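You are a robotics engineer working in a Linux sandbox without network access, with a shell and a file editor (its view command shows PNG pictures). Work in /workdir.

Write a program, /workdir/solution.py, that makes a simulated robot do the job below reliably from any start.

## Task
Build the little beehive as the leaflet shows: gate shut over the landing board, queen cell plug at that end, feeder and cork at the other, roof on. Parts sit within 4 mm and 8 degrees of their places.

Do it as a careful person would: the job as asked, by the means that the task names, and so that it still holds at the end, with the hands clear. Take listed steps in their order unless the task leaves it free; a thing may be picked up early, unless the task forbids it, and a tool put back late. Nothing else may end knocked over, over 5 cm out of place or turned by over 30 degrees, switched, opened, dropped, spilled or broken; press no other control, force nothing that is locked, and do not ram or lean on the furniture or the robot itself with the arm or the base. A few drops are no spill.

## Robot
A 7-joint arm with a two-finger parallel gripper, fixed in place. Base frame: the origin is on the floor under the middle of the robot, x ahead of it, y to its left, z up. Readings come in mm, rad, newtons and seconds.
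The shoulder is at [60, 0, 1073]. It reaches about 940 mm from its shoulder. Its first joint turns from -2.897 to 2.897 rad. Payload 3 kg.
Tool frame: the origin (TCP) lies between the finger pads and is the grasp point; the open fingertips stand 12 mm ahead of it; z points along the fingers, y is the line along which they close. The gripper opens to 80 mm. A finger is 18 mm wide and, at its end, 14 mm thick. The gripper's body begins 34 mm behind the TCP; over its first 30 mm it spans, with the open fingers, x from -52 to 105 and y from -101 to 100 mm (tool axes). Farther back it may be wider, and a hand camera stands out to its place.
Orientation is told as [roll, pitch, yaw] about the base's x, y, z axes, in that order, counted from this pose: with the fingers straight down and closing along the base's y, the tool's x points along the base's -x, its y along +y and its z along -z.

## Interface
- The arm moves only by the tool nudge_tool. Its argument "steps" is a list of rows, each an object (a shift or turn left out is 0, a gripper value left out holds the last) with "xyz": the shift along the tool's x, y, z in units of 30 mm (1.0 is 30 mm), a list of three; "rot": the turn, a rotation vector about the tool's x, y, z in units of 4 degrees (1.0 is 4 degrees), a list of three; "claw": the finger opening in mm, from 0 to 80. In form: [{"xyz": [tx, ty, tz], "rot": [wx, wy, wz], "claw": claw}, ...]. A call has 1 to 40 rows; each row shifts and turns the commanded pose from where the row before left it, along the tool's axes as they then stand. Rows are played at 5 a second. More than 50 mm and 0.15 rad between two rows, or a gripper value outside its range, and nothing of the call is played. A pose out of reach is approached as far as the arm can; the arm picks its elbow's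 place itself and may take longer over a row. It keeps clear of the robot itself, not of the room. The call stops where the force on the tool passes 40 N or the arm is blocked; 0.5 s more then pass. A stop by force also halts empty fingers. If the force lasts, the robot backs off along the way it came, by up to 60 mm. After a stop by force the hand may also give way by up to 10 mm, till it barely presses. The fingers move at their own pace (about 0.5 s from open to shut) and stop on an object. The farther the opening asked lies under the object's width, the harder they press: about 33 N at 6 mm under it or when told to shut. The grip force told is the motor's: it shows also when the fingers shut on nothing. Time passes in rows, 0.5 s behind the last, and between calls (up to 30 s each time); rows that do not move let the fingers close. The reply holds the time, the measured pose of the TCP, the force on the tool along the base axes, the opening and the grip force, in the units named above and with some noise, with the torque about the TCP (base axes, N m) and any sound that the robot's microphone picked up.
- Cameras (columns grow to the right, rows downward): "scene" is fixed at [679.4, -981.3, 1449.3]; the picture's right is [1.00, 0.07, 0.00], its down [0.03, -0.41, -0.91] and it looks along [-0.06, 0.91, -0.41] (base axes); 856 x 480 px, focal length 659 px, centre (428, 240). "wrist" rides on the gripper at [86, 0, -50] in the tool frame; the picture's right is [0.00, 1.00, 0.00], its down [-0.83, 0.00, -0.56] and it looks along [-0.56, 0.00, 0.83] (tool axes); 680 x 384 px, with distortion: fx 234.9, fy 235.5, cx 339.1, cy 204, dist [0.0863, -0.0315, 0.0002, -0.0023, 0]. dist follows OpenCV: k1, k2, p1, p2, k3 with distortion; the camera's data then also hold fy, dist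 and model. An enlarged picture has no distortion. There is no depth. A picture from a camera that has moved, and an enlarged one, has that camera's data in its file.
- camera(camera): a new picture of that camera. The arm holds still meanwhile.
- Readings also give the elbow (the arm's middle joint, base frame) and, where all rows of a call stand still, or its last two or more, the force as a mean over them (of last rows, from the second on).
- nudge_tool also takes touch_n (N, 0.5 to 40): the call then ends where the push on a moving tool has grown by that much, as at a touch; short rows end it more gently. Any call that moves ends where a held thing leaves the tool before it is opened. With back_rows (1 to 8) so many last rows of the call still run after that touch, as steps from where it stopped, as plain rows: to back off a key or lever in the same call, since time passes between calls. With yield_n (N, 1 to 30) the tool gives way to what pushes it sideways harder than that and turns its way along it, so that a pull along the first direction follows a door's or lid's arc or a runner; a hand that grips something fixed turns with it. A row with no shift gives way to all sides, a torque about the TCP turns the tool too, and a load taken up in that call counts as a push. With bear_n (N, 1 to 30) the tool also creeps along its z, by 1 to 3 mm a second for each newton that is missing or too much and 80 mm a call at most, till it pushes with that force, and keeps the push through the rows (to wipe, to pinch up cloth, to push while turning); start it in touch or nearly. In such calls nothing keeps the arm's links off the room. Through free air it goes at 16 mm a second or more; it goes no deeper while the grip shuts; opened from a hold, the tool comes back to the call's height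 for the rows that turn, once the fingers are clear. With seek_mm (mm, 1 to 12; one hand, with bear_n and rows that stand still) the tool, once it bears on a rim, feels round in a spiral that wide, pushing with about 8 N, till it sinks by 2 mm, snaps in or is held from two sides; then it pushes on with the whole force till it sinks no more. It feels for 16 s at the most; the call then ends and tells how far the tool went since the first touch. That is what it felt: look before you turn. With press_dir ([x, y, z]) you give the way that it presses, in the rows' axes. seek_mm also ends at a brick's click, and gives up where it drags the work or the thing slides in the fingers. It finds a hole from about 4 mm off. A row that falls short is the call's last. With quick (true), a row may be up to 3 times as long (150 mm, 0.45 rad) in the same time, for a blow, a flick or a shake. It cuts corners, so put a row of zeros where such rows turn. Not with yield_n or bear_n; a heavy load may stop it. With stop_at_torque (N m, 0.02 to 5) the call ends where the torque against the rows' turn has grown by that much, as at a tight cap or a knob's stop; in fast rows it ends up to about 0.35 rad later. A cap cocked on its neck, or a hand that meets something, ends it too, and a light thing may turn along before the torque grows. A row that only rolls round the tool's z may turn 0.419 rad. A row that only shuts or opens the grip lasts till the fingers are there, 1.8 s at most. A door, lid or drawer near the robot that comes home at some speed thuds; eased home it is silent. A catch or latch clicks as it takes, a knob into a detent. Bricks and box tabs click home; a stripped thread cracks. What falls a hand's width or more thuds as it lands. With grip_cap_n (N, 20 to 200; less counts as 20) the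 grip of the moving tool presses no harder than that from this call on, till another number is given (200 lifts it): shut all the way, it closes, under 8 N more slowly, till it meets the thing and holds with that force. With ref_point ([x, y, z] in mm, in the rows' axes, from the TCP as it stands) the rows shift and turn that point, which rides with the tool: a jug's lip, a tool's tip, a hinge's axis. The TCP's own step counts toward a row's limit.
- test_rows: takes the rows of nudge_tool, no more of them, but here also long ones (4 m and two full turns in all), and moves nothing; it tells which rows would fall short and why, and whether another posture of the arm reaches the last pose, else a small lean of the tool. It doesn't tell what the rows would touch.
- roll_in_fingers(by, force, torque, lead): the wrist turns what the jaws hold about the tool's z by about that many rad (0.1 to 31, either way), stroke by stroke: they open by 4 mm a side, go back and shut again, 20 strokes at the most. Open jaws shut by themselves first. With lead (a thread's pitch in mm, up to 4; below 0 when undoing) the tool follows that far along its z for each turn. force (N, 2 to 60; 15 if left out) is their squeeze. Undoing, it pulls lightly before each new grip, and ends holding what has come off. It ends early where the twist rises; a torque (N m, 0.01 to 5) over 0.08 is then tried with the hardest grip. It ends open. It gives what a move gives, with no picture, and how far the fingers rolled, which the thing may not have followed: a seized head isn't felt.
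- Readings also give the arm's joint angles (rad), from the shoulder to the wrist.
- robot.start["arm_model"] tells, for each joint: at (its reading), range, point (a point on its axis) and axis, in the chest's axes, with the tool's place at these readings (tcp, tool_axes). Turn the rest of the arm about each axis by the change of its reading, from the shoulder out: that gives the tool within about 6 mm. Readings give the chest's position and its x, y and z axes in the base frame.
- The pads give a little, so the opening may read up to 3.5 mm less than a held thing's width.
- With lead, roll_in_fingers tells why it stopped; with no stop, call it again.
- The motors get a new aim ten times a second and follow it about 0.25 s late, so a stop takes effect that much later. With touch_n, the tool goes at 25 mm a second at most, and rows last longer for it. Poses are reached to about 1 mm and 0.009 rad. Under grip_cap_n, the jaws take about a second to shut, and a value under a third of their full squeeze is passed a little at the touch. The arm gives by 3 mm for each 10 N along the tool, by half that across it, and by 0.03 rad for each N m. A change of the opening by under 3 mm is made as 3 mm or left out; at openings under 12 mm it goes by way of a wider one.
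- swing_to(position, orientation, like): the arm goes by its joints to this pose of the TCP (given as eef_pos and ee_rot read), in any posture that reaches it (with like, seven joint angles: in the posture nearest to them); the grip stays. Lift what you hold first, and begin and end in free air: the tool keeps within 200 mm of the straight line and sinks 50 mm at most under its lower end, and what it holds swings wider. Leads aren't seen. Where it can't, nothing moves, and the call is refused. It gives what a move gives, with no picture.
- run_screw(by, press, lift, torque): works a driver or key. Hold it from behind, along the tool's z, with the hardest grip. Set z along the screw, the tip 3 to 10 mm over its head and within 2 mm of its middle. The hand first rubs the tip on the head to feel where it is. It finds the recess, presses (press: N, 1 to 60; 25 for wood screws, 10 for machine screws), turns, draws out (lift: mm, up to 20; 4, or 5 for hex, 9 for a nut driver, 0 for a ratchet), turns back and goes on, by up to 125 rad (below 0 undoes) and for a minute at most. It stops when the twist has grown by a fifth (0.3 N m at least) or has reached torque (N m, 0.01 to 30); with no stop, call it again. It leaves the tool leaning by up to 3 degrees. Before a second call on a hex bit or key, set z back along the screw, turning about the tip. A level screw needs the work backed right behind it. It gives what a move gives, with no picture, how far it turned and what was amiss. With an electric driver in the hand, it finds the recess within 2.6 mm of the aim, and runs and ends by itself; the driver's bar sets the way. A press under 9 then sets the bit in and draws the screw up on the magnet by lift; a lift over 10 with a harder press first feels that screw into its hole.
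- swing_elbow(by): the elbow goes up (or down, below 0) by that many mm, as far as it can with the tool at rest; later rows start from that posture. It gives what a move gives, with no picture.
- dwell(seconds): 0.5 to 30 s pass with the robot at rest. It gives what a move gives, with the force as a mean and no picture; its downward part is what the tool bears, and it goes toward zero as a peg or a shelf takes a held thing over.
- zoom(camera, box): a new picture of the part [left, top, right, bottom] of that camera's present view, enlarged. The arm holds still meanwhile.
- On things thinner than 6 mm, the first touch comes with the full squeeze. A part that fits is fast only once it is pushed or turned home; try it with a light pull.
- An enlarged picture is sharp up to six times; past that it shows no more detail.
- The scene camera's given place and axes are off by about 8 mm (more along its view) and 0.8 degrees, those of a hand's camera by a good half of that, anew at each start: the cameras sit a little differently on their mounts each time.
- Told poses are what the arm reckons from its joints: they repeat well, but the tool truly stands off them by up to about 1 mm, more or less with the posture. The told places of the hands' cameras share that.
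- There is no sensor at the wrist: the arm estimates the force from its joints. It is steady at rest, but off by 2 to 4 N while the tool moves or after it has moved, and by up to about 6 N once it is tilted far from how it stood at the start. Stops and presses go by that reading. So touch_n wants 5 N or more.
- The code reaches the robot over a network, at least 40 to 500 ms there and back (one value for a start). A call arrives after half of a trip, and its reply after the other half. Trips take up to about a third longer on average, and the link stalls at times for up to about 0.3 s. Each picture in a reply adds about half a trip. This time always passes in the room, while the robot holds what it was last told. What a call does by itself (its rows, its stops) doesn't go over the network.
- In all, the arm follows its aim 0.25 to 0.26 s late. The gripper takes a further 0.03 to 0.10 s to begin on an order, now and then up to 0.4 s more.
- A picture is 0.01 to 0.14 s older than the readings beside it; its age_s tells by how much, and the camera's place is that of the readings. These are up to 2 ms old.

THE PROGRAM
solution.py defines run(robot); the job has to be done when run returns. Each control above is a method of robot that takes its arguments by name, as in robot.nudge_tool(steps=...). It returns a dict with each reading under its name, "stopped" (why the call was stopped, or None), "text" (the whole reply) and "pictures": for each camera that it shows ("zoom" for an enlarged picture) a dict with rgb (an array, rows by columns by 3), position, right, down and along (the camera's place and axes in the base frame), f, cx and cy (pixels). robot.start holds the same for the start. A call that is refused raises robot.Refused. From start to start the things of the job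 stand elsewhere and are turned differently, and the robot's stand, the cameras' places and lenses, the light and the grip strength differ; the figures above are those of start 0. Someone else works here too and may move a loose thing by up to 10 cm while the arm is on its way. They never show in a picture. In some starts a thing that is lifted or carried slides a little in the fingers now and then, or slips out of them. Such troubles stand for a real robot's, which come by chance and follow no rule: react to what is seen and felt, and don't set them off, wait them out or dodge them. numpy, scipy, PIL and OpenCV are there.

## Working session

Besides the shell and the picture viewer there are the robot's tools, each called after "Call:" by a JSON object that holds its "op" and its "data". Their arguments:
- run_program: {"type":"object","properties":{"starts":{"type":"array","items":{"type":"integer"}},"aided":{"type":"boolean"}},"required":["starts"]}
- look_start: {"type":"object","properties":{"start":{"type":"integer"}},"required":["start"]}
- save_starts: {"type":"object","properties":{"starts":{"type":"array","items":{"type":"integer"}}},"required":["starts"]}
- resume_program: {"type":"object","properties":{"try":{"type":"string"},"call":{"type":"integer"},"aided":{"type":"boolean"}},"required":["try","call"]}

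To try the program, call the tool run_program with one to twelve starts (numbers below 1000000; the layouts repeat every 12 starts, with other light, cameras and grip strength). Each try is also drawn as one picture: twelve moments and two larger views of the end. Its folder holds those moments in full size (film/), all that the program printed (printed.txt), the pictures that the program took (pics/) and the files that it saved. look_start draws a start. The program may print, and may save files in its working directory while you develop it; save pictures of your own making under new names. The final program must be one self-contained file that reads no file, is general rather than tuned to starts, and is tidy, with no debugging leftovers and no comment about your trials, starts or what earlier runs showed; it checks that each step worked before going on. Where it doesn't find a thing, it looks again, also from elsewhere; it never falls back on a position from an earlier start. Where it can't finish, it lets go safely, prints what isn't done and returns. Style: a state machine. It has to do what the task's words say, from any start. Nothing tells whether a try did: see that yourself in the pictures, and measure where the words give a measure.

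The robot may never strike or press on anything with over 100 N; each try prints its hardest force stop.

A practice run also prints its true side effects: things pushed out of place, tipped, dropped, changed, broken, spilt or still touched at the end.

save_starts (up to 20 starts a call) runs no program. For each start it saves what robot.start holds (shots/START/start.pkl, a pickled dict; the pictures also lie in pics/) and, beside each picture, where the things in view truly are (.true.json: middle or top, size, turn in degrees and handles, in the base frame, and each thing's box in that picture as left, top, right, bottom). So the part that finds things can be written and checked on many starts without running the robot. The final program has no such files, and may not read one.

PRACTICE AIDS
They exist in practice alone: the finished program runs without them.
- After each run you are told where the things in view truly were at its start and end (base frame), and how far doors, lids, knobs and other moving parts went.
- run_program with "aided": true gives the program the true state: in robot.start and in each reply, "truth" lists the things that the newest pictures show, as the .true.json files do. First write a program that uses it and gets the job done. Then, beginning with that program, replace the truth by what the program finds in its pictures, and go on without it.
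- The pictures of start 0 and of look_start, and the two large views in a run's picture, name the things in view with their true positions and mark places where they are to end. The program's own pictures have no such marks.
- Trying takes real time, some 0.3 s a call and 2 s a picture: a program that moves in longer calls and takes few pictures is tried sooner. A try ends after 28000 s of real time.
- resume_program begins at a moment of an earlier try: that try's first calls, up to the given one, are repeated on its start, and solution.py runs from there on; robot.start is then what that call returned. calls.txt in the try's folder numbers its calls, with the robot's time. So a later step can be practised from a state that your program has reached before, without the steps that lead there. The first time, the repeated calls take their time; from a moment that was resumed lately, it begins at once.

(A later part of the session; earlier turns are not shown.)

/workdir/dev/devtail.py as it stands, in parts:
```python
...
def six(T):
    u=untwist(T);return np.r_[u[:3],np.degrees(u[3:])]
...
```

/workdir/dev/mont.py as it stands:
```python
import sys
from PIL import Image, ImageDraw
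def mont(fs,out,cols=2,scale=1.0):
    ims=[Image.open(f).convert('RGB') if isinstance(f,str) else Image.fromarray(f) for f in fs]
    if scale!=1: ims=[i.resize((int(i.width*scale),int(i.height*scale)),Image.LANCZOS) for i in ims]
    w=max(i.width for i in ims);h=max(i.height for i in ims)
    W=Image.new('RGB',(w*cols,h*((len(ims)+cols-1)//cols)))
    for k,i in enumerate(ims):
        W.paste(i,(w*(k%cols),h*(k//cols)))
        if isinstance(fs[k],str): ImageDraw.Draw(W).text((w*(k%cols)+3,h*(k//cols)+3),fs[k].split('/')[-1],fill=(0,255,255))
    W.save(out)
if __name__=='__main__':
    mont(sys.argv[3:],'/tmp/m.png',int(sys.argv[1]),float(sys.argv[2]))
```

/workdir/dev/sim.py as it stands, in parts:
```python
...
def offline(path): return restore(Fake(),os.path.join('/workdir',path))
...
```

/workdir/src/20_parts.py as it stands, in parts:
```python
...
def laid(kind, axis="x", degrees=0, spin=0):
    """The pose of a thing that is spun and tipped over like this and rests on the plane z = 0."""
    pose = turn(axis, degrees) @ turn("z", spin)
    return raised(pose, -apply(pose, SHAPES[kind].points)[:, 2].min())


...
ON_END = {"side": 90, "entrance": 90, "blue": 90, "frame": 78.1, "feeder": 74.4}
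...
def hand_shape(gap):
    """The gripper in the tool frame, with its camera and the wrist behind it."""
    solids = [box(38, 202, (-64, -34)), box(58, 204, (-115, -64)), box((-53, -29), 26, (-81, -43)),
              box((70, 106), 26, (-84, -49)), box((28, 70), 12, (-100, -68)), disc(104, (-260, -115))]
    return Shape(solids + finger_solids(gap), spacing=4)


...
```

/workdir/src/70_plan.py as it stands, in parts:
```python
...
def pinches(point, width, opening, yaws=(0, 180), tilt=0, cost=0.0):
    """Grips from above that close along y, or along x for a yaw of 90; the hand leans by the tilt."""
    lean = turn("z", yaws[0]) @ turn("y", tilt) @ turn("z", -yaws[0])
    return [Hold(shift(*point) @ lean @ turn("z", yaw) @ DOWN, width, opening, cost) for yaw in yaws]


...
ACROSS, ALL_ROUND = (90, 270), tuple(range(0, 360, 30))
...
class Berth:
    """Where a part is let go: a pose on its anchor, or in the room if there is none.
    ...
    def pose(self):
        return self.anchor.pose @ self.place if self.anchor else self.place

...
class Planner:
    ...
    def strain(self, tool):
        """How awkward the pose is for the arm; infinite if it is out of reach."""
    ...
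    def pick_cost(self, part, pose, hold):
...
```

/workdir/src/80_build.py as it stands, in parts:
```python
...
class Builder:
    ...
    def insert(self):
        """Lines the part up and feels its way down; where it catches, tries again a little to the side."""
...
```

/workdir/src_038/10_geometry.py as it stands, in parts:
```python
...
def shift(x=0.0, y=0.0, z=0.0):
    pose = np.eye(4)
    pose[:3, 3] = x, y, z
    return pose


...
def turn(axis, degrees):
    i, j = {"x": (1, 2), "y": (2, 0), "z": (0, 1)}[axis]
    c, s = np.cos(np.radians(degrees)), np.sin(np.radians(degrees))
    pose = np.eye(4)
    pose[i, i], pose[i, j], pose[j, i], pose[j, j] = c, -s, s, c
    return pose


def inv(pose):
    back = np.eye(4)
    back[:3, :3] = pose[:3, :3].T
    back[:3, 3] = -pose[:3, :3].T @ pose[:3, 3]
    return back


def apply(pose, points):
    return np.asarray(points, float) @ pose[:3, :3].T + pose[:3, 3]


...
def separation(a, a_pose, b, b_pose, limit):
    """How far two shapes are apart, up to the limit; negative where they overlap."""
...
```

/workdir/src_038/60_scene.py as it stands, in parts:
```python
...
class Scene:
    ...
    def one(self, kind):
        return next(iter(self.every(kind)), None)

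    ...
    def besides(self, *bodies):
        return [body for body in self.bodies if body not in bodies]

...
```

View /tmp/m.png

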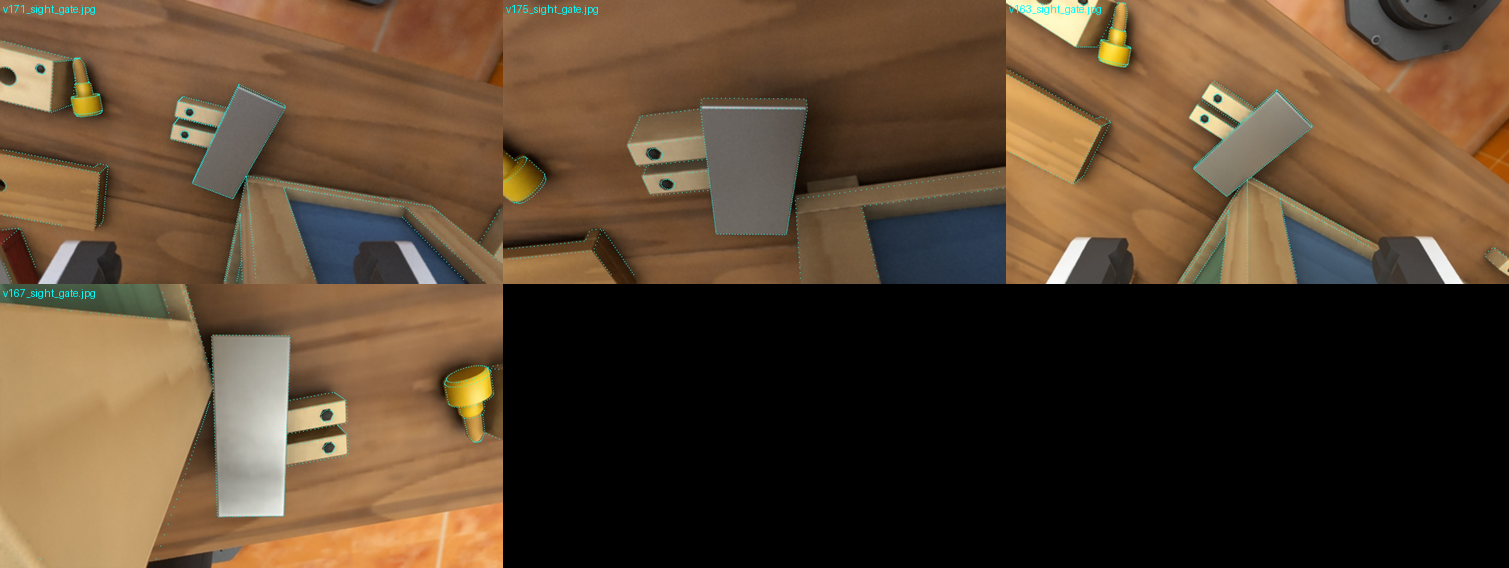

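```bash
cd /workdir && ./mk "dict()" && ./dryall >/dev/null; mkdir -p /tmp/old && cp /tmp/dry??.txt /tmp/old/ && python3 - <<'E'
import sys; sys.path.insert(0,'/workdir/dev'); from ed import sub
sub('70_','''        holds += pinches((0, lift, along), 36, 52, ACROSS, 77.5 + lean, 1 + lift / 5)
''','''        for lift in sorted({2, lift}):
            holds += pinches((0, lift, along), 36, 52, ACROSS, 77.5 + lean, 1 + lift / 5 + max(0, lift - 8) * 2)
''')
sub('70_','''        if part.kind in ON_END and abs(pose[2, 1]) > 0.5 or part.kind == "gate" and pose[2, 1] < -0.5:
            stances += [laid(part.kind, "x", 90 * np.sign(pose[2, 1]))]
''','''        foot_up = part.kind == "gate" and (pose[2, 1] < -0.5 or pose[2, 1] > 0.5 and pose[2, 2] < 0.1)
        if foot_up or part.kind in ON_END and abs(pose[2, 1]) > 0.5:
            stances += [laid(part.kind, "x", 90 * np.sign(pose[2, 1]))]
''')
sub('70_','''                yield Berth(None, place @ stance, (25,), tolerance=(1.5, 1.5), opening=14, room=1.2, force=5)
''','''                on_knob = part.kind == "gate" and stance[2, 1] > 0.999
                yield Berth(None, place @ stance, (25,), tolerance=(1.5, 1.5), opening=14, room=1.2, force=5,
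                            sway=GATE_OFF_KNOB if on_knob else shift())
''')
sub('20_','''GATE_IN_SLOT =''','''GATE_OFF_KNOB = shift(0, -17.6, 68) @ turn("x", -12.5) @ shift(0, 17.6, -68)
GATE_IN_SLOT =''')
E
cat dev/dry.py; ./mk "dict()" && ./dryall; echo; for n in 00 01 02 03 04 05 06 07 08 09 10 11; do diff <(grep -i gate /tmp/old/dry$n.txt | sed 's/[0-9.]*s$//') <(grep -i gate /tmp/dry$n.txt| sed 's/[0-9.]*s$//') | cut -c1-200 | sed "s/^/$n /"; done
```

```text
2662 solution.py
exec(open('/workdir/dev/sim.py').read())
b=offline(sys.argv[1])
for st in STEPS:
    if st.name in b.built: continue
    loose=[x for x in b.scene.every(st.kind) if x not in b.built.values()]
    if not loose: print(st.name,'MISSING');break
    b.step=st;b.part=min(loose,key=b.effort)
    for it in range(8):
        B=b.berths();t0=time.time();r=b.planner.route(b.part,B)
        if not r:
            d=next(filter(None,itertools.starmap(b.planner.dragging,b.planner.pulls(b.part,B))),None)
            if not d: print(st.name,'NO DRAG',b.part.middle);break
            print(st.name,'%.1fs drag'%(time.time()-t0),d[0].kind,d[2].round(),b.arm.polar(d[1]).round(1));d[0].pose=shift(*d[2]*.8)@d[0].pose;continue
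        h,be=r;t=be.pose@h.pose
        if st.kind not in('side','blue','entrance','frame') or h.cost: print(st.name,'%.1fs'%(time.time()-t0),be.anchor and be.anchor.kind,'hold',HOLDS[st.kind].index(h),'cost %.1f %.1f'%(b.planner.pick_cost(b.part,b.part.pose,h),b.planner.place_cost(b.part,be,h)),b.arm.polar(b.part.pose@h.approach).round(1)[[1,3,4,5]],b.arm.polar(t).round(1)[[1,3,4,5]])
        b.part.pose=be.pose
        if be.anchor and be.anchor.kind!='stand': break
    a,p=b.seat(st);b.part.pose=a.pose@p;b.built[st.name]=b.part;b.hive.riders.append(b.part)
2667 solution.py
00:11  roof | 01:10  roof | 02:12  roof | 03:10  roof | 04:12  roof | 05:12  roof | 06:10  roof | 07:12  roof | 08:11  roof | 09:15  roof | 10:12  roof | 11:13  roof | 
00 1,3c1,3
00 < gate 14.0s None hold 55 cost 5.4 65.1 [493.9   0.   -0.1  16.4] [694.5   0.5   0.3 120.4]
00 < gate 1.8s None hold 26 cost 3.1 56.8 [671.2   0.    0.  -63.2] [604.3   0.    0.  133. ]
00 < gate 0.2s hive hold 17 cost 3.4 51.7 [620.6   0.5   0.5 -45.4] [669.6   0.1  -0.6  13.4]
00 ---
00 > gate 2.7s None hold 75 cost 9.7 58.7 [493.9   0.   -0.1  16.4] [669.3  -0.3  -0.1 -63.6]
00 > gate 2.9s None hold 68 cost 3.0 55.4 [669.3  -0.   -0.  116.4] [706.3  -0.    0.   88.1]
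00 > gate 0.2s hive hold 19 cost 2.3 53.4 [707.6   0.8   0.1 -86. ] [667.9   0.2  -0.7  13.5]
01 1c1
01 < gate 3.0s None hold 38 cost 2.5 54.0 [470.1  -0.   -0.  151.8] [448.9   0.    0.   98. ]
01 ---
01 > gate 3.0s None hold 42 cost 2.5 54.0 [470.1  -0.   -0.  151.8] [448.9   0.    0.   98. ]
02 1,3c1,3
02 < gate 16.4s drag gate [-49.  51.   0.] [ 30.5 409.2 766.8   0.   -0.    0.3]
02 < gate 15.2s drag gate [-39.  59.   0.] [ 38.4 400.4 766.8   0.   -0.    0.3]
02 < gate 1.0s None hold 21 cost 5.2 57.6 [403.9  -0.5  -0.   93.4] [651.4   0.4   0.2 -58.5]
02 ---
02 > gate 17.8s drag gate [-49.  51.   0.] [ 30.5 409.2 766.8   0.   -0.    0.3]
02 > gate 17.3s drag gate [-39.  59.   0.] [ 38.4 400.4 766.8   0.   -0.    0.3]
02 > gate 1.1s None hold 21 cost 5.2 57.6 [403.9  -0.5  -0.   93.4] [651.4   0.4   0.2 -58.5]
05 1c1
05 < gate 2.9s None hold 38 cost 4.4 55.5 [564.5   0.   -0.  183.2] [708.8   0.   -0.   36. ]
05 ---
05 > gate 3.2s None hold 42 cost 4.4 55.5 [564.5   0.   -0.  183.2] [708.8   0.   -0.   36. ]
06 1,2c1,2
06 < gate 2.2s None hold 50 cost 4.0 56.9 [434.3  -0.   -0.  144.3] [699.8   0.    0.  114.1]
06 < gate 0.2s hive hold 20 cost 2.6 50.6 [732.5   0.4   0.2 119.3] [542.2  -0.2   0.8  13.9]
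06 ---
06 > gate 2.5s None hold 66 cost 4.0 56.9 [434.3  -0.   -0.  144.3] [699.8   0.    0.  114.1]
06 > gate 0.3s hive hold 20 cost 2.6 50.6 [732.5   0.4   0.2 119.3] [542.2  -0.2   0.8  13.9]
07 1c1
07 < gate 2.4s None hold 27 cost 2.8 55.6 [405.9   0.   -0.  126.4] [690.3   0.   -0.  106.2]
07 ---
07 > gate 2.5s None hold 27 cost 2.8 55.6 [405.9   0.   -0.  126.4] [690.3   0.   -0.  106.2]
09 1,4c1,5
09 < gate 4.0s drag gate [16. -1.  0.] [-21.7 537.1 766.4   0.    0.  120.2]
09 < gate 4.8s drag gate [-5. 41.  0.] [-20.8 546.8 768.3   0.2   0.1 119.7]
09 < gate 1.6s None hold 52 cost 7.1 55.1 [ 521.8    0.2   -0.1 -119.1] [701.6  -0.3   0.   86.3]
09 < gate 0.5s hive hold 19 cost 2.5 51.0 [700.6   0.5   0.  -87.8] [457.3  -0.1   0.7 185.5]
09 ---
09 > gate 4.6s drag gate [16. -1.  0.] [-21.7 537.1 766.4   0.    0.  120.2]
09 > gate 4.3s drag gate [-44. -37.   0.] [-21.3 549.6 766.4   0.    0.  105.2]
09 > gate 5.5s drag cover [ 27. -46.   0.] [-19.3 641.4 768.   -0.   -0.  -15. ]
09 > gate 3.0s None hold 27 cost 5.8 54.2 [538.9   0.   -0.   63.8] [702.  -0.   0. -77.]
09 > gate 0.4s hive hold 18 cost 2.0 50.1 [707.9   0.5   0.1 104.9] [457.3  -0.1   0.7   5.5]
10 1,2c1,2
10 < gate 2.1s None hold 26 cost 2.3 55.8 [466.9   0.    0.    3.9] [728.5   0.    0.  -42.4]
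10 < gate 0.3s hive hold 20 cost 2.8 50.8 [710.4  -0.3  -0.3 -43.7] [572.9  -0.3   0.8  18.4]
10 ---
10 > gate 2.3s None hold 26 cost 2.3 55.8 [466.9   0.    0.    3.9] [728.5   0.    0.  -42.4]
10 > gate 0.4s hive hold 20 cost 2.8 50.8 [710.4  -0.3  -0.3 -43.7] [572.9  -0.3   0.8  18.4]
11 1,3c1,3
11 < gate 9.4s drag gate [ 36. -20.   0.] [ 29.5 591.4 767.    0.   -0.   75. ]
11 < gate 1.8s None hold 27 cost 2.7 56.7 [632.    0.   -0.    0.3] [679.7   0.    0.  108.9]
11 < gate 0.3s hive hold 17 cost 3.4 51.3 [672.4  -0.6  -0.2 107. ] [675.5  -0.1  -0.6  -5.4]
11 ---
11 > gate 11.2s drag gate [ 36. -20.   0.] [ 29.5 591.4 767.    0.   -0.   75. ]
11 > gate 1.9s None hold 27 cost 2.7 56.7 [632.    0.   -0.    0.3] [679.7   0.    0.  108.9]
11 > gate 0.4s hive hold 17 cost 3.4 51.3 [672.4  -0.6  -0.2 107. ] [675.5  -0.1  -0.6  -5.4]
```

```bash
cd /workdir && cat > /tmp/a.py <<'E'
exec(open('/workdir/dev/sim.py').read())
b=offline('runs/039_start36/'+os.path.basename(sorted(glob.glob('/workdir/runs/039_start36/ck1[56]*.pkl'))[-1]))
g=b.scene.one('gate');print(g.pose[2],g.middle, six(inv(g.pose)@b.scene.one('stand').pose))
P=b.planner
for along,lean,lift in itertools.product((20,12,6),(-45,-30,-15,0),(2,5)):
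    for h in pinches((0,lift,along),36,52,ACROSS,77.5+lean)[:1]:
        tool=g.pose@h.pose;hand=hand_shape(52)
        near=min(((separation(hand,tool,o.shape,o.pose,25),o.kind) for o in b.scene.besides(g)))
        print(along,lean,lift,'%.1f'%P.pick_cost(g,g.pose,h),'strain %.1f'%P.strain(tool),'low %.1f'%(apply(tool,hand.points)[:,2].min()-b.scene.table),near)
E
python3 /tmp/a.py
```

```text
[ -0.     0.98  -0.17 773.77] [547.39 171.5  758.54] [ -25.37  -25.27   46.01  -11.82 -132.56 -111.23]
20 -45 2 inf strain inf low -48.1 (np.float64(-24.156508144964334), 'side')
20 -45 5 inf strain inf low -45.1 (np.float64(-25.23159302999521), 'side')
20 -30 2 inf strain 2.3 low -23.2 (np.float64(-25.348393647294955), 'side')
20 -30 5 inf strain 2.3 low -20.2 (np.float64(-25.40210143347778), 'hive')
20 -15 2 inf strain 1.6 low 5.5 (np.float64(-25.324630365755752), 'blue')
20 -15 5 inf strain 1.6 low 8.4 (np.float64(-25.083249337260355), 'hive')
20 0 2 inf strain 1.3 low 16.6 (np.float64(-23.99971085484546), 'hive')
20 0 5 inf strain 1.3 low 19.5 (np.float64(-23.255792796651804), 'hive')
12 -45 2 inf strain inf low -46.7 (np.float64(-25.43075395058382), 'hive')
12 -45 5 inf strain inf low -43.7 (np.float64(-25.202029964136656), 'hive')
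12 -30 2 inf strain 2.3 low -21.8 (np.float64(-24.835472006285784), 'blue')
12 -30 5 inf strain 2.3 low -18.8 (np.float64(-25.23414672926934), 'hive')
12 -15 2 inf strain 1.6 low 6.8 (np.float64(-25.419126518123704), 'blue')
12 -15 5 inf strain 1.6 low 9.8 (np.float64(-25.039552439477944), 'hive')
12 0 2 inf strain 1.3 low 18.0 (np.float64(-20.53337958940827), 'hive')
12 0 5 inf strain 1.3 low 20.9 (np.float64(-19.053894185490933), 'hive')
6 -45 2 inf strain inf low -45.6 (np.float64(-25.259978837053893), 'hive')
6 -45 5 inf strain inf low -42.7 (np.float64(-24.960197613096497), 'hive')
6 -30 2 inf strain 2.3 low -20.7 (np.float64(-25.149216689314926), 'blue')
6 -30 5 inf strain 2.3 low -17.8 (np.float64(-25.015559203444354), 'blue')
6 -15 2 inf strain 1.6 low 7.9 (np.float64(-25.44722869135869), 'hive')
6 -15 5 inf strain 1.6 low 10.8 (np.float64(-25.091101811996495), 'hive')
6 0 2 inf strain 1.3 low 19.0 (np.float64(-20.043820227903353), 'hive')
6 0 5 inf strain 1.3 low 22.0 (np.float64(-18.903129251677115), 'hive')
```

```bash
cd /workdir && sed -i 's/(-45,-30,-15,0),(2,5)/(15,22.5,30,38),(2,6,10)/; s/(20,12,6)/(20,12,6)/; s/round//' /tmp/a.py && python3 /tmp/a.py | sed 's/np.float64//; s/\([0-9]\.[0-9]\)[0-9]*/\1/g' | paste - - 
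```

```text
[ -0.     0.9  -0.1 773.7] [547.3 171.5  758.5] [ -25.3  -25.2   46.0  -11.8 -132.5 -111.2]	20 15 2 inf strain 1.3 low 18.0 ((-10.8), 'hive')
20 15 6 inf strain 1.3 low 22.0 ((-7.7), 'hive')	20 15 10 inf strain 1.3 low 25.9 ((-6.3), 'blue')
20 22.5 2 inf strain 1.6 low 19.1 ((-2.1), 'stand')	20 22.5 6 inf strain 1.6 low 23.1 ((-1.4), 'hive')
20 22.5 10 4.7 strain 1.6 low 27.0 ((2.5), 'hive')	20 30 2 inf strain 4.2 low 18.0 ((-1.3), 'stand')
20 30 6 7.5 strain 3.9 low 22.0 ((2.2), 'stand')	20 30 10 5.0 strain 3.6 low 25.9 ((6.0), 'stand')
20 38 2 inf strain inf low 17.1 ((-0.7), 'stand')	20 38 6 inf strain inf low 21.1 ((2.6), 'stand')
20 38 10 inf strain inf low 25.0 ((5.8), 'stand')	12 15 2 inf strain 1.3 low 19.4 ((-8.3), 'hive')
12 15 6 inf strain 1.3 low 23.4 ((-5.9), 'hive')	12 15 10 inf strain 1.3 low 27.3 ((-2.4), 'hive')
12 22.5 2 3.6 strain 1.6 low 20.5 ((3.9), 'stand')	12 22.5 6 3.7 strain 1.6 low 24.4 ((3.8), 'stand')
12 22.5 10 3.2 strain 1.6 low 28.4 ((5.0), 'hive')	12 30 2 inf strain inf low 19.4 ((3.0), 'stand')
12 30 6 inf strain inf low 23.4 ((4.4), 'stand')	12 30 10 5.2 strain 4.2 low 27.3 ((7.3), 'hive')
12 38 2 inf strain inf low 18.5 ((2.1), 'stand')	12 38 6 inf strain inf low 22.5 ((5.7), 'stand')
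12 38 10 inf strain inf low 26.4 ((6.1), 'hive')	6 15 2 inf strain 1.3 low 20.5 ((-2.7), 'hive')
6 15 6 inf strain 1.3 low 24.4 ((-2.9), 'hive')	6 15 10 inf strain 1.3 low 28.4 ((-1.7), 'hive')
6 22.5 2 2.6 strain 1.6 low 21.5 ((8.3), 'hive')	6 22.5 6 2.6 strain 1.6 low 25.5 ((8.3), 'hive')
6 22.5 10 2.6 strain 1.6 low 29.4 ((8.1), 'stand')	6 30 2 inf strain inf low 20.5 ((6.9), 'hive')
6 30 6 inf strain inf low 24.4 ((6.8), 'stand')	6 30 10 inf strain inf low 28.4 ((7.2), 'hive')
6 38 2 inf strain inf low 19.6 ((5.8), 'stand')	6 38 6 inf strain inf low 23.5 ((6.1), 'hive')
6 38 10 inf strain inf low 27.5 ((6.3), 'hive')	
```

```bash
cd /workdir && python3 - <<'E'
import sys; sys.path.insert(0,'/workdir/dev'); from ed import sub
sub('70_','''        for lift in sorted({2, lift}):
            holds += pinches((0, lift, along), 36, 52, ACROSS, 77.5 + lean, 1 + lift / 5 + max(0, lift - 8) * 2)
''','''        holds += pinches((0, lift, along), 36, 52, ACROSS, 77.5 + lean, 1 + lift / 5)
    holds += pinches((0, 3, 10), 36, 52, ACROSS, 100)
''')
sub('70_','''"""Grips on the knob; across the top, clear of the wall behind the rails; and others for moving it aside."""''','''"""Grips on the knob; across the top, clear of the wall behind the rails; and others for moving it aside."""''')
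E
./mk "dict()" && ./dryall; echo; for n in 00 01 02 03 04 05 06 07 08 09 10 11; do diff <(grep -i gate /tmp/old/dry$n.txt | sed 's/[0-9.]*s //') <(grep -i gate /tmp/dry$n.txt| sed 's/[0-9.]*s //') | cut -c1-200 | sed "s/^/$n /"; done
```

```text
2667 solution.py
00:11  roof | 01:10  roof | 02:12  roof | 03:10  roof | 04:12  roof | 05:12  roof | 06:10  roof | 07:12  roof | 08:11  roof | 09:14  roof | 10:12  roof | 11:13  roof | 
00 1,3c1,3
00 < gate None hold 55 cost 5.4 65.1 [493.9   0.   -0.1  16.4] [694.5   0.5   0.3 120.4]
00 < gate None hold 26 cost 3.1 56.8 [671.2   0.    0.  -63.2] [604.3   0.    0.  133. ]
00 < gate hive hold 17 cost 3.4 51.7 [620.6   0.5   0.5 -45.4] [669.6   0.1  -0.6  13.4]
00 ---
00 > gate None hold 59 cost 2.1 58.4 [483.3  -0.   -0.   16.7] [664.9  -0.2  -0.1 -64.3]
00 > gate None hold 58 cost 1.8 56.2 [664.9  -0.2  -0.1 115.7] [706.7  -0.2   0.   87.3]
00 > gate hive hold 19 cost 2.3 53.4 [707.6   0.8   0.1 -86. ] [667.9   0.2  -0.7  13.5]
```

```bash
cd /workdir && sed -i 's/b.part.pose=be.pose$/b.part.pose=be.pose@be.sway/' dev/dry.py && python3 dev/dry.py dev/L2/ck1000.pkl | head -4 && ./mk "dict()" && cp -r src src_040
```

```text
gate 2.8s None hold 59 cost 2.1 58.4 [483.3  -0.   -0.   16.7] [664.9  -0.2  -0.1 -64.3]
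gate 0.2s hive hold 17 cost 4.0 51.7 [701.9   0.6   0.3 -58.6] [669.6   0.1  -0.6  13.4]
feeder 1.0s hive hold 1 cost 1.0 3.5 [774.7   0.   -0.  104.1] [552.9   0.   -0.  106.3]
first cover 0.5s hive hold 4 cost 3.8 3.5 [665.5   0.    0.  126.6] [592.1   0.   -0.  102.7]
2667 solution.py
```

Call:
{"op": "run_program", "data": {"starts": [156,157,158,159,160,161,162,163,164,165,166,167]}}

```text
start 156: the program ran to its end; ended at 907 s after 558 calls; force stops 0; side effects: none; picture: runs/040_start156/film.png
truly, at the start (base frame, mm): hive floor middle [561.0, 330.0, 816.0], turned 138.0 degrees; notched side wall middle [385.0, 442.0, 790.0], turned -45.0 degrees; notched side wall middle [435.0, 491.0, 790.0], turned -45.0 degrees; blue end wall middle [484.0, 541.0, 804.0], turned -45.0 degrees; entrance wall middle [322.0, 378.0, 804.0], turned -45.0 degrees; wax frame middle [212.0, 516.0, 782.0], turned -45.0 degrees; wax frame middle [258.0, 562.0, 782.0], turned -45.0 degrees; wax frame middle [304.0, 608.0, 782.0], turned -45.0 degrees; red feeder middle [578.0, 576.0, 782.0], turned 152.0 degrees; entrance gate middle [546.0, 170.0, 758.0], turned 125.0 degrees; cover board middle [752.0, 325.0, 748.0], turned 49.0 degrees; cover board middle [733.0, 103.0, 748.0], turned -43.0 degrees; queen cell plug middle [624.0, 75.0, 750.0], turned 152.0 degrees; cork stopper middle [697.0, 4.0, 773.0], turned -45.0 degrees; hive roof middle [891.0, 187.0, 766.0], turned -114.0 degrees
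truly, at the end (base frame, mm): hive floor middle [565.0, 333.0, 816.0], turned 139.0 degrees; notched side wall middle [605.0, 278.0, 814.0], turned -131.0 degrees; blue end wall middle [507.0, 266.0, 828.0], turned -41.0 degrees; cover board middle [537.0, 300.0, 864.0], turned 139.0 degrees; cover board middle [574.0, 345.0, 864.0], turned -41.0 degrees; hive roof middle [554.0, 322.0, 897.0], turned -41.0 degrees; leaflet middle [789.0, 600.0, 873.0], turned -50.0 degrees
The hive is built.

start 157: the program ran to its end; ended at 1008 s after 593 calls; force stops 0; side effects: none; picture: runs/040_start157/film.png
truly, at the start (base frame, mm): hive floor middle [546.0, 502.0, 816.0], turned 133.0 degrees; notched side wall middle [315.0, 513.0, 790.0], turned -45.0 degrees; notched side wall middle [364.0, 562.0, 790.0], turned -45.0 degrees; blue end wall middle [414.0, 612.0, 804.0], turned -45.0 degrees; entrance wall middle [251.0, 449.0, 804.0], turned -45.0 degrees; wax frame middle [141.0, 587.0, 782.0], turned -45.0 degrees; wax frame middle [187.0, 633.0, 782.0], turned -45.0 degrees; wax frame middle [233.0, 679.0, 782.0], turned -45.0 degrees; red feeder middle [361.0, 796.0, 782.0], turned 46.0 degrees; entrance gate middle [422.0, 303.0, 745.0], turned 102.0 degrees; cover board middle [604.0, 321.0, 748.0], turned 12.0 degrees; cover board middle [713.0, 121.0, 748.0], turned -25.0 degrees; queen cell plug middle [504.0, 255.0, 750.0], turned -117.0 degrees; cork stopper middle [626.0, 74.0, 773.0], turned -45.0 degrees; hive roof middle [890.0, 319.0, 766.0], turned -120.0 degrees
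truly, at the end (base frame, mm): hive floor middle [547.0, 503.0, 816.0], turned 133.0 degrees; notched side wall middle [581.0, 445.0, 814.0], turned 43.0 degrees; blue end wall middle [482.0, 442.0, 828.0], turned -47.0 degrees; cover board middle [559.0, 513.0, 864.0], turned 133.0 degrees; cover board middle [515.0, 473.0, 864.0], turned 132.0 degrees; hive roof middle [536.0, 493.0, 897.0], turned -47.0 degrees; leaflet middle [716.0, 677.0, 873.0], turned -41.0 degrees
The hive is built.

start 158: the program ran to its end; ended at 931 s after 598 calls; force stops 0; side effects: none; picture: runs/040_start158/film.png
truly, at the start (base frame, mm): hive floor middle [491.0, 392.0, 816.0], turned 125.0 degrees; notched side wall middle [315.0, 513.0, 790.0], turned -45.0 degrees; notched side wall middle [364.0, 562.0, 790.0], turned -45.0 degrees; blue end wall middle [414.0, 612.0, 804.0], turned -45.0 degrees; entrance wall middle [251.0, 449.0, 804.0], turned -45.0 degrees; wax frame middle [141.0, 587.0, 782.0], turned -45.0 degrees; wax frame middle [187.0, 633.0, 782.0], turned -45.0 degrees; wax frame middle [233.0, 679.0, 782.0], turned -45.0 degrees; red feeder middle [367.0, 839.0, 782.0], turned 175.0 degrees; entrance gate middle [410.0, 208.0, 745.0], turned -123.0 degrees; cover board middle [629.0, 274.0, 748.0], turned -144.0 degrees; cover board middle [680.0, 106.0, 748.0], turned 138.0 degrees; queen cell plug middle [497.0, 175.0, 750.0], turned 105.0 degrees; cork stopper middle [626.0, 74.0, 773.0], turned -45.0 degrees; hive roof middle [836.0, 241.0, 766.0], turned 42.0 degrees
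truly, at the end (base frame, mm): hive floor middle [494.0, 393.0, 816.0], turned 125.0 degrees; notched side wall middle [520.0, 330.0, 814.0], turned -145.0 degrees; blue end wall middle [421.0, 341.0, 828.0], turned -55.0 degrees; cover board middle [459.0, 367.0, 864.0], turned -55.0 degrees; cover board middle [507.0, 402.0, 864.0], turned 125.0 degrees; hive roof middle [482.0, 385.0, 897.0], turned 125.0 degrees; leaflet middle [631.0, 637.0, 873.0], turned -55.0 degrees
The hive is built.

start 159: the program ran to its end; ended at 1256 s after 650 calls; force stops 0; side effects: none; picture: runs/040_start159/film.png
truly, at the start (base frame, mm): hive floor middle [593.0, 309.0, 816.0], turned -43.0 degrees; notched side wall middle [421.0, 407.0, 790.0], turned -45.0 degrees; notched side wall middle [470.0, 456.0, 790.0], turned -45.0 degrees; blue end wall middle [520.0, 506.0, 804.0], turned -45.0 degrees; entrance wall middle [357.0, 343.0, 804.0], turned -45.0 degrees; wax frame middle [247.0, 481.0, 782.0], turned -45.0 degrees; wax frame middle [293.0, 527.0, 782.0], turned -45.0 degrees; wax frame middle [339.0, 573.0, 782.0], turned -45.0 degrees; red feeder middle [521.0, 683.0, 782.0], turned -63.0 degrees; entrance gate middle [676.0, 123.0, 745.0], turned 54.0 degrees; cover board middle [780.0, 259.0, 748.0], turned 47.0 degrees; cover board middle [817.0, 43.0, 748.0], turned -52.0 degrees; queen cell plug middle [534.0, 156.0, 750.0], turned 77.0 degrees; cork stopper middle [732.0, -32.0, 773.0], turned -45.0 degrees; hive roof middle [917.0, 177.0, 766.0], turned -54.0 degrees
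truly, at the end (base frame, mm): hive floor middle [593.0, 307.0, 816.0], turned -43.0 degrees; notched side wall middle [651.0, 273.0, 814.0], turned -133.0 degrees; entrance wall middle [550.0, 261.0, 828.0], turned -43.0 degrees; entrance gate middle [541.0, 252.0, 809.0], turned -43.0 degrees; cover board middle [623.0, 340.0, 864.0], turned 138.0 degrees; cover board middle [582.0, 296.0, 864.0], turned -43.0 degrees; hive roof middle [603.0, 318.0, 897.0], turned -43.0 degrees; leaflet middle [817.0, 549.0, 873.0], turned -43.0 degrees
Setback: the arm did not arrive (stopped in row 4: the held thing left the tool; the commanded pose is now the measured one)
Setback: the entrance wall slipped out of the fingers
Setback: the arm did not arrive (stopped in row 5: the held thing left the tool; the commanded pose is now the measured one)
Setback: the queen cell plug slipped out of the fingers
The hive is built.

start 160: the program ran to its end; ended at 1170 s after 608 calls; force stops 0; side effects: none; picture: runs/040_start160/film.png
truly, at the start (base frame, mm): hive floor middle [522.0, 311.0, 816.0], turned -43.0 degrees; notched side wall middle [385.0, 442.0, 790.0], turned -45.0 degrees; notched side wall middle [435.0, 491.0, 790.0], turned -45.0 degrees; blue end wall middle [484.0, 541.0, 804.0], turned -45.0 degrees; entrance wall middle [322.0, 378.0, 804.0], turned -45.0 degrees; wax frame middle [212.0, 516.0, 782.0], turned -45.0 degrees; wax frame middle [258.0, 562.0, 782.0], turned -45.0 degrees; wax frame middle [304.0, 608.0, 782.0], turned -45.0 degrees; red feeder middle [389.0, 726.0, 782.0], turned 120.0 degrees; entrance gate middle [552.0, 142.0, 785.0], turned -45.0 degrees; cover board middle [693.0, 244.0, 748.0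], turned 40.0 degrees; cover board middle [758.0, 42.0, 748.0], turned -37.0 degrees; queen cell plug middle [578.0, 189.0, 750.0], turned -175.0 degrees; cork stopper middle [697.0, 4.0, 773.0], turned -45.0 degrees; hive roof middle [924.0, 161.0, 766.0], turned -60.0 degrees
truly, at the end (base frame, mm): hive floor middle [522.0, 312.0, 816.0], turned -44.0 degrees; notched side wall middle [580.0, 277.0, 814.0], turned -134.0 degrees; entrance wall middle [479.0, 267.0, 828.0], turned -44.0 degrees; entrance gate middle [471.0, 258.0, 809.0], turned -44.0 degrees; cover board middle [512.0, 301.0, 864.0], turned 137.0 degrees; cover board middle [553.0, 344.0, 864.0], turned -43.0 degrees; hive roof middle [533.0, 322.0, 897.0], turned -44.0 degrees; leaflet middle [766.0, 556.0, 873.0], turned -55.0 degrees
The hive is built.

start 161: the program ran to its end; ended at 3311 s after 1009 calls; force stops 0; side effects: none; picture: runs/040_start161/film.png
truly, at the start (base frame, mm): hive floor middle [471.0, 363.0, 816.0], turned -46.0 degrees; notched side wall middle [350.0, 477.0, 790.0], turned -45.0 degrees; notched side wall middle [400.0, 527.0, 790.0], turned -45.0 degrees; blue end wall middle [449.0, 576.0, 804.0], turned -45.0 degrees; entrance wall middle [286.0, 414.0, 804.0], turned -45.0 degrees; wax frame middle [177.0, 552.0, 782.0], turned -45.0 degrees; wax frame middle [223.0, 598.0, 782.0], turned -45.0 degrees; wax frame middle [269.0, 643.0, 782.0], turned -45.0 degrees; red feeder middle [381.0, 735.0, 782.0], turned -171.0 degrees; entrance gate middle [589.0, 206.0, 745.0], turned 115.0 degrees; cover board middle [630.0, 315.0, 748.0], turned 58.0 degrees; cover board middle [688.0, 156.0, 748.0], turned -45.0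 degrees; queen cell plug middle [575.0, 85.0, 750.0], turned -136.0 degrees; cork stopper middle [661.0, 39.0, 773.0], turned -45.0 degrees; hive roof middle [905.0, 221.0, 766.0], turned 21.0 degrees
truly, at the end (base frame, mm): hive floor middle [471.0, 363.0, 816.0], turned -46.0 degrees; notched side wall middle [528.0, 327.0, 814.0], turned -136.0 degrees; notched side wall middle [436.0, 421.0, 814.0], turned 44.0 degrees; blue end wall middle [535.0, 425.0, 828.0], turned -46.0 degrees; entrance wall middle [426.0, 319.0, 828.0], turned -46.0 degrees; wax frame middle [177.0, 552.0, 782.0], turned -45.0 degrees; wax frame middle [223.0, 598.0, 782.0], turned -45.0 degrees; wax frame middle [269.0, 643.0, 782.0], turned -45.0 degrees; red feeder middle [381.0, 735.0, 782.0], turned -171.0 degrees; entrance gate middle [404.0, 309.0, 810.0], turned -39.0 degrees; cover board middle [630.0, 315.0, 748.0], turned 58.0 degrees; cover board middle [688.0, 155.0, 748.0], turned -45.0 degrees; queen cell plug middle [575.0, 85.0, 750.0], turned -136.0 degrees; cork stopper middle [661.0, 39.0, 773.0], turned -45.0 degrees; hive roof middle [905.0, 221.0, 766.0], turned 21.0 degrees; leaflet middle [678.0, 597.0, 873.0], turned -43.0 degrees
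Setback: the gate is not at its place
Setback: the gate is not in sight
Setback: the gate is not in sight
Setback: the gate is not in sight
Setback: the gate is not in sight
Setback: the gate is not in sight
Setback: the gate is not in sight
Setback: the gate is not where it was
Setback: the gate is not where it was
Not done: gate, first frame, second frame, third frame, feeder, first cover, second cover, queen cell plug, cork, roof

start 162: the program ran to its end; ended at 881 s after 574 calls; force stops 0; side effects: none; picture: runs/040_start162/film.png
truly, at the start (base frame, mm): hive floor middle [538.0, 376.0, 816.0], turned -39.0 degrees; notched side wall middle [385.0, 513.0, 790.0], turned -45.0 degrees; notched side wall middle [435.0, 562.0, 790.0], turned -45.0 degrees; blue end wall middle [484.0, 612.0, 804.0], turned -45.0 degrees; entrance wall middle [322.0, 449.0, 804.0], turned -45.0 degrees; wax frame middle [212.0, 587.0, 782.0], turned -45.0 degrees; wax frame middle [258.0, 633.0, 782.0], turned -45.0 degrees; wax frame middle [304.0, 679.0, 782.0], turned -45.0 degrees; red feeder middle [400.0, 771.0, 782.0], turned -179.0 degrees; entrance gate middle [449.0, 237.0, 745.0], turned 88.0 degrees; cover board middle [674.0, 297.0, 748.0], turned 48.0 degrees; cover board middle [762.0, 104.0, 748.0], turned -45.0 degrees; queen cell plug middle [609.0, 148.0, 750.0], turned -95.0 degrees; cork stopper middle [697.0, 74.0, 773.0], turned -45.0 degrees; hive roof middle [851.0, 246.0, 766.0], turned 45.0 degrees
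truly, at the end (base frame, mm): hive floor middle [537.0, 374.0, 816.0], turned -40.0 degrees; notched side wall middle [597.0, 343.0, 814.0], turned -130.0 degrees; entrance wall middle [497.0, 326.0, 828.0], turned -40.0 degrees; entrance gate middle [490.0, 316.0, 809.0], turned -40.0 degrees; cover board middle [528.0, 362.0, 864.0], turned -40.0 degrees; hive roof middle [547.0, 386.0, 897.0], turned 140.0 degrees
The hive is built.

start 163: the program ran to its end; ended at 1104 s after 622 calls; force stops 0; side effects: none; picture: runs/040_start163/film.png
truly, at the start (base frame, mm): hive floor middle [576.0, 298.0, 816.0], turned -61.0 degrees; notched side wall middle [421.0, 407.0, 790.0], turned -45.0 degrees; notched side wall middle [470.0, 456.0, 790.0], turned -45.0 degrees; blue end wall middle [520.0, 506.0, 804.0], turned -45.0 degrees; entrance wall middle [357.0, 343.0, 804.0], turned -45.0 degrees; wax frame middle [247.0, 481.0, 782.0], turned -45.0 degrees; wax frame middle [293.0, 527.0, 782.0], turned -45.0 degrees; wax frame middle [339.0, 573.0, 782.0], turned -45.0 degrees; red feeder middle [420.0, 707.0, 782.0], turned -109.0 degrees; entrance gate middle [433.0, 188.0, 745.0], turned -115.0 degrees; cover board middle [708.0, 199.0, 748.0], turned 47.0 degrees; cover board middle [754.0, 49.0, 748.0], turned -58.0 degrees; queen cell plug middle [560.0, 97.0, 750.0], turned -119.0 degrees; cork stopper middle [732.0, -32.0, 773.0], turned -45.0 degrees; hive roof middle [907.0, 164.0, 766.0], turned 156.0 degrees
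truly, at the end (base frame, mm): hive floor middle [623.0, 351.0, 816.0], turned -61.0 degrees; notched side wall middle [668.0, 300.0, 814.0], turned -151.0 degrees; entrance wall middle [568.0, 320.0, 828.0], turned -61.0 degrees; entrance gate middle [557.0, 314.0, 809.0], turned -61.0 degrees; cover board middle [610.0, 343.0, 864.0], turned 119.0 degrees; cover board middle [663.0, 372.0, 864.0], turned -61.0 degrees; hive roof middle [637.0, 357.0, 897.0], turned -60.0 degrees; leaflet middle [763.0, 546.0, 873.0], turned -31.0 degrees
Setback: the hive is not where it was
The hive is built.

start 164: the program ran to its end; ended at 982 s after 616 calls; force stops 0; side effects: none; picture: runs/040_start164/film.png
truly, at the start (base frame, mm): hive floor middle [663.0, 384.0, 816.0], turned -134.0 degrees; notched side wall middle [421.0, 407.0, 790.0], turned -45.0 degrees; notched side wall middle [470.0, 456.0, 790.0], turned -45.0 degrees; blue end wall middle [520.0, 506.0, 804.0], turned -45.0 degrees; entrance wall middle [357.0, 343.0, 804.0], turned -45.0 degrees; wax frame middle [247.0, 481.0, 782.0], turned -45.0 degrees; wax frame middle [293.0, 527.0, 782.0], turned -45.0 degrees; wax frame middle [339.0, 573.0, 782.0], turned -45.0 degrees; red feeder middle [419.0, 663.0, 782.0], turned 125.0 degrees; entrance gate middle [513.0, 227.0, 745.0], turned -40.0 degrees; cover board middle [706.0, 157.0, 748.0], turned 47.0 degrees; cover board middle [774.0, 11.0, 748.0], turned -49.0 degrees; queen cell plug middle [591.0, 157.0, 750.0], turned -166.0 degrees; cork stopper middle [732.0, -32.0, 773.0], turned -45.0 degrees; hive roof middle [928.0, 114.0, 766.0], turned -55.0 degrees
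truly, at the end (base frame, mm): hive floor middle [661.0, 385.0, 816.0], turned -134.0 degrees; notched side wall middle [626.0, 328.0, 814.0], turned -44.0 degrees; blue end wall middle [725.0, 323.0, 828.0], turned -134.0 degrees; entrance gate middle [607.0, 438.0, 809.0], turned -134.0 degrees; cover board middle [650.0, 395.0, 864.0], turned 46.0 degrees; cover board middle [693.0, 354.0, 864.0], turned -134.0 degrees; hive roof middle [672.0, 374.0, 897.0], turned 46.0 degrees; leaflet middle [856.0, 538.0, 873.0], turned -45.0 degrees
Setback: the arm did not arrive (stopped in row 5: the held thing left the tool; the commanded pose is now the measured one)
Setback: the third frame slipped out of the fingers
The hive is built.

start 165: the program ran to its end; ended at 971 s after 588 calls; force stops 0; side effects: none; picture: runs/040_start165/film.png
truly, at the start (base frame, mm): hive floor middle [586.0, -35.0, 816.0], turned -89.0 degrees; notched side wall middle [585.0, 140.0, 790.0], turned -90.0 degrees; notched side wall middle [655.0, 140.0, 790.0], turned -90.0 degrees; blue end wall middle [725.0, 140.0, 804.0], turned -90.0 degrees; entrance wall middle [495.0, 140.0, 804.0], turned -90.0 degrees; wax frame middle [515.0, 315.0, 782.0], turned -90.0 degrees; wax frame middle [580.0, 315.0, 782.0], turned -90.0 degrees; wax frame middle [645.0, 315.0, 782.0], turned -90.0 degrees; red feeder middle [878.0, 372.0, 782.0], turned -34.0 degrees; entrance gate middle [561.0, -196.0, 745.0], turned 130.0 degrees; cover board middle [665.0, -212.0, 748.0], turned 24.0 degrees; cover board middle [575.0, -397.0, 748.0], turned -95.0 degrees; queen cell plug middle [523.0, -280.0, 750.0], turned 121.0 degrees; cork stopper middle [495.0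, -390.0, 773.0], turned -90.0 degrees; hive roof middle [758.0, -495.0, 766.0], turned 45.0 degrees
truly, at the end (base frame, mm): hive floor middle [584.0, -36.0, 816.0], turned -89.0 degrees; notched side wall middle [597.0, 30.0, 814.0], turned 1.0 degrees; entrance wall middle [521.0, -37.0, 828.0], turned -89.0 degrees; entrance gate middle [508.0, -37.0, 809.0], turned -89.0 degrees; cover board middle [568.0, -37.0, 864.0], turned 91.0 degrees; cover board middle [627.0, -35.0, 864.0], turned -89.0 degrees; hive roof middle [598.0, -37.0, 897.0], turned 91.0 degrees; leaflet middle [952.0, 63.0, 873.0], turned -80.0 degrees
The hive is built.

start 166: the program ran to its end; ended at 1032 s after 617 calls; force stops 0; side effects: none; picture: runs/040_start166/film.png
truly, at the start (base frame, mm): hive floor middle [618.0, 310.0, 816.0], turned -44.0 degrees; notched side wall middle [456.0, 442.0, 790.0], turned -45.0 degrees; notched side wall middle [506.0, 491.0, 790.0], turned -45.0 degrees; blue end wall middle [555.0, 541.0, 804.0], turned -45.0 degrees; entrance wall middle [392.0, 378.0, 804.0], turned -45.0 degrees; wax frame middle [283.0, 516.0, 782.0], turned -45.0 degrees; wax frame middle [329.0, 562.0, 782.0], turned -45.0 degrees; wax frame middle [375.0, 608.0, 782.0], turned -45.0 degrees; red feeder middle [543.0, 712.0, 782.0], turned -143.0 degrees; entrance gate middle [511.0, 184.0, 745.0], turned -64.0 degrees; cover board middle [765.0, 247.0, 748.0], turned 48.0 degrees; cover board middle [799.0, 79.0, 748.0], turned -45.0 degrees; queen cell plug middle [645.0, 98.0, 750.0], turned 123.0 degrees; cork stopper middle [767.0, 4.0, 773.0], turned -45.0 degrees; hive roof middle [922.0, 180.0, 766.0], turned 47.0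 degrees
truly, at the end (base frame, mm): hive floor middle [676.0, 338.0, 816.0], turned -44.0 degrees; notched side wall middle [734.0, 303.0, 814.0], turned -134.0 degrees; entrance wall middle [633.0, 292.0, 828.0], turned -44.0 degrees; entrance gate middle [624.0, 283.0, 809.0], turned -44.0 degrees; cover board middle [707.0, 369.0, 864.0], turned 136.0 degrees; cover board middle [667.0, 327.0, 864.0], turned -44.0 degrees; hive roof middle [686.0, 349.0, 897.0], turned 136.0 degrees; leaflet middle [884.0, 548.0, 873.0], turned -48.0 degrees
Setback: the hive is not where it was
The hive is built.

start 167: the program ran to its end; ended at 1112 s after 573 calls; force stops 0; side effects: none; picture: runs/040_start167/film.png
truly, at the start (base frame, mm): hive floor middle [491.0, 423.0, 816.0], turned 128.0 degrees; notched side wall middle [350.0, 548.0, 790.0], turned -45.0 degrees; notched side wall middle [400.0, 598.0, 790.0], turned -45.0 degrees; blue end wall middle [449.0, 647.0, 804.0], turned -45.0 degrees; entrance wall middle [286.0, 484.0, 804.0], turned -45.0 degrees; wax frame middle [177.0, 622.0, 782.0], turned -45.0 degrees; wax frame middle [223.0, 668.0, 782.0], turned -45.0 degrees; wax frame middle [269.0, 714.0, 782.0], turned -45.0 degrees; red feeder middle [398.0, 769.0, 782.0], turned 137.0 degrees; entrance gate middle [576.0, 292.0, 745.0], turned 117.0 degrees; cover board middle [696.0, 382.0, 748.0], turned 48.0 degrees; cover board middle [723.0, 175.0, 748.0], turned -45.0 degrees; queen cell plug middle [578.0, 191.0, 750.0], turned -31.0 degrees; cork stopper middle [661.0, 110.0, 773.0], turned -45.0 degrees; hive roof middle [913.0, 274.0, 766.0], turned 87.0 degrees
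truly, at the end (base frame, mm): hive floor middle [495.0, 423.0, 816.0], turned 128.0 degrees; notched side wall middle [524.0, 362.0, 814.0], turned -142.0 degrees; blue end wall middle [425.0, 368.0, 828.0], turned -52.0 degrees; cover board middle [461.0, 396.0, 864.0], turned 128.0 degrees; cover board middle [507.0, 432.0, 864.0], turned -52.0 degrees; hive roof middle [483.0, 413.0, 897.0], turned 128.0 degrees
The hive is built.
```

```bash
cd /workdir; awk '/STATE locate gate/{on=1} on' runs/040_start161/log.txt | grep -vE "STATE|elbow|off \[" | sed 's/  */ /g' | cut -c1-170 | head -34; ls runs/040_start161/*gate.jpg | head -20 | xargs -n1 basename | tr '\n' ' '
```

```text
[148 564s] sight gate 1.16 [ 0.29 -0.92 -0. -0.1 0.21 -1.31]
[149 572s] route hold [ 0. 2. 45. 78.39 -78.39 62.91] tool polar [ 21.36 565.3 754.34 -0.02 -0. 183.08] berth None [ 24.06 709.66 753.9 0. -0. 35.94]
[153 575s] sight gate 1.2 [-0.14 -1.88 -0.68 -0.38 0.01 1.33]
[156 580s] gap 35.3 squeeze 27.8
[158 583s] in hand 0.81 [-1.32 -0.16 1.25 -0.83 0.11 -0.09]
[161 594s] in hand 0.83 [-0.84 -0.05 1.96 -0.34 -1.96 -0.05]
[161 594s] line 25 miss [1.07 2.81] [-1.07 0.51 -1.08 2.09 0.13 -0.18]
[163 597s] in hand 0.81 [-0.8 -0.06 1.94 -0.36 -1.94 -0.03]
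[163 597s] line 25 miss [0.2 0.58] [0.07 0.27 0.45 0.52 0.07 0.11]
[164 601s] stop: stopped in row 10: the force on the tool changed by as much as was asked; the commanded pose now lies on the row's line, as far along as the tool got [1.
[164 601s] down [0. 0. 0.] height -0.2 [1.3 0.3 1.5]
[172 610s] sight gate 1.16 [-0.06 -1.74 0.06 -0.39 0.2 -0.35]
[173 611s] route hold [ 0. 0.66 93.09 96.85 -96.85 46.2 ] tool polar [ 21.67 671.92 763.7 0.29 -0.35 38.36] berth hive [ 41.11 479.37 901.39 -0.04 0.83 2.71]
[178 616s] sight gate 1.0 [ 0.09 -1.87 -0.16 0.1 -0.27 0.28]
[181 621s] gap 35.3 squeeze 28.6
[183 624s] in hand 0.87 [ 1.6 -0.2 -0.27 -0.09 0.28 -0.02]
[186 632s] confirm hive 0.77 [-0. 1.08 -0.01]
[190 638s] in hand 0.72 [ 1.13 -0.1 0.17 0.12 -2.91 0.11]
[190 638s] anchor 0.77 [481.83 374.04 -46.05]
[190 638s] line 90 miss [0.05 4.07] [-0.04 4. 1.03 2.85 0.01 -0.23]
[192 641s] in hand 0.72 [ 2.31 -0.13 0.04 0.08 -0.93 0.12]
[192 641s] anchor 0.72 [481.95 373.94 -46.07]
[192 641s] line 90 miss [0.4 3.51] [ 0.39 -3.43 1.91 -1.41 -0.2 0.25]
[194 644s] in hand 0.70 [ 1.17 -0.13 0.13 -0.02 -2.85 -0.32]
[194 644s] anchor 0.73 [482.04 373.96 -46.06]
[194 644s] line 90 miss [0.06 2.51] [ 0.04 2.49 -0.78 1.22 0.19 -0.08]
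[196 647s] SLID
[196 647s] in hand 0.84 [ 3.37 -0.06 -0.09 0.26 -8.67 0.42]
[196 647s] anchor 0.67 [481.91 374.05 -46.06]
[196 647s] line 90 miss [1.24 9.86] [ 1.23 9.75 2.37 6.35 -0.59 -0.3 ]
[198 650s] in hand 0.84 [ 3.09 -0.08 -0.64 0.22 -8.29 0.18]
[198 650s] anchor 0.68 [482.25 373.89 -46.09]
[198 650s] line 90 miss [0.37 3.66] [-0.36 3.58 0.84 2.16 -0.02 0.25]
[200 656s] anchor 0.60 [481.88 374.03 -46.07]
v1002_refind_gate.jpg v1007_sight_gate.jpg v148_sight_gate.jpg v153_sight_gate.jpg v161_line_gate.jpg v163_line_gate.jpg v172_sight_gate.jpg v178_sight_gate.jpg v190_line_gate.jpg v192_line_gate.jpg v194_line_gate.jpg v196_line_gate.jpg v198_line_gate.jpg v200_line_gate.jpg v202_line_gate.jpg v211_check0_gate.jpg v211_check1_gate.jpg v874_refind_gate.jpg v879_sight_gate.jpg v882_sight_gate.jpg 
```

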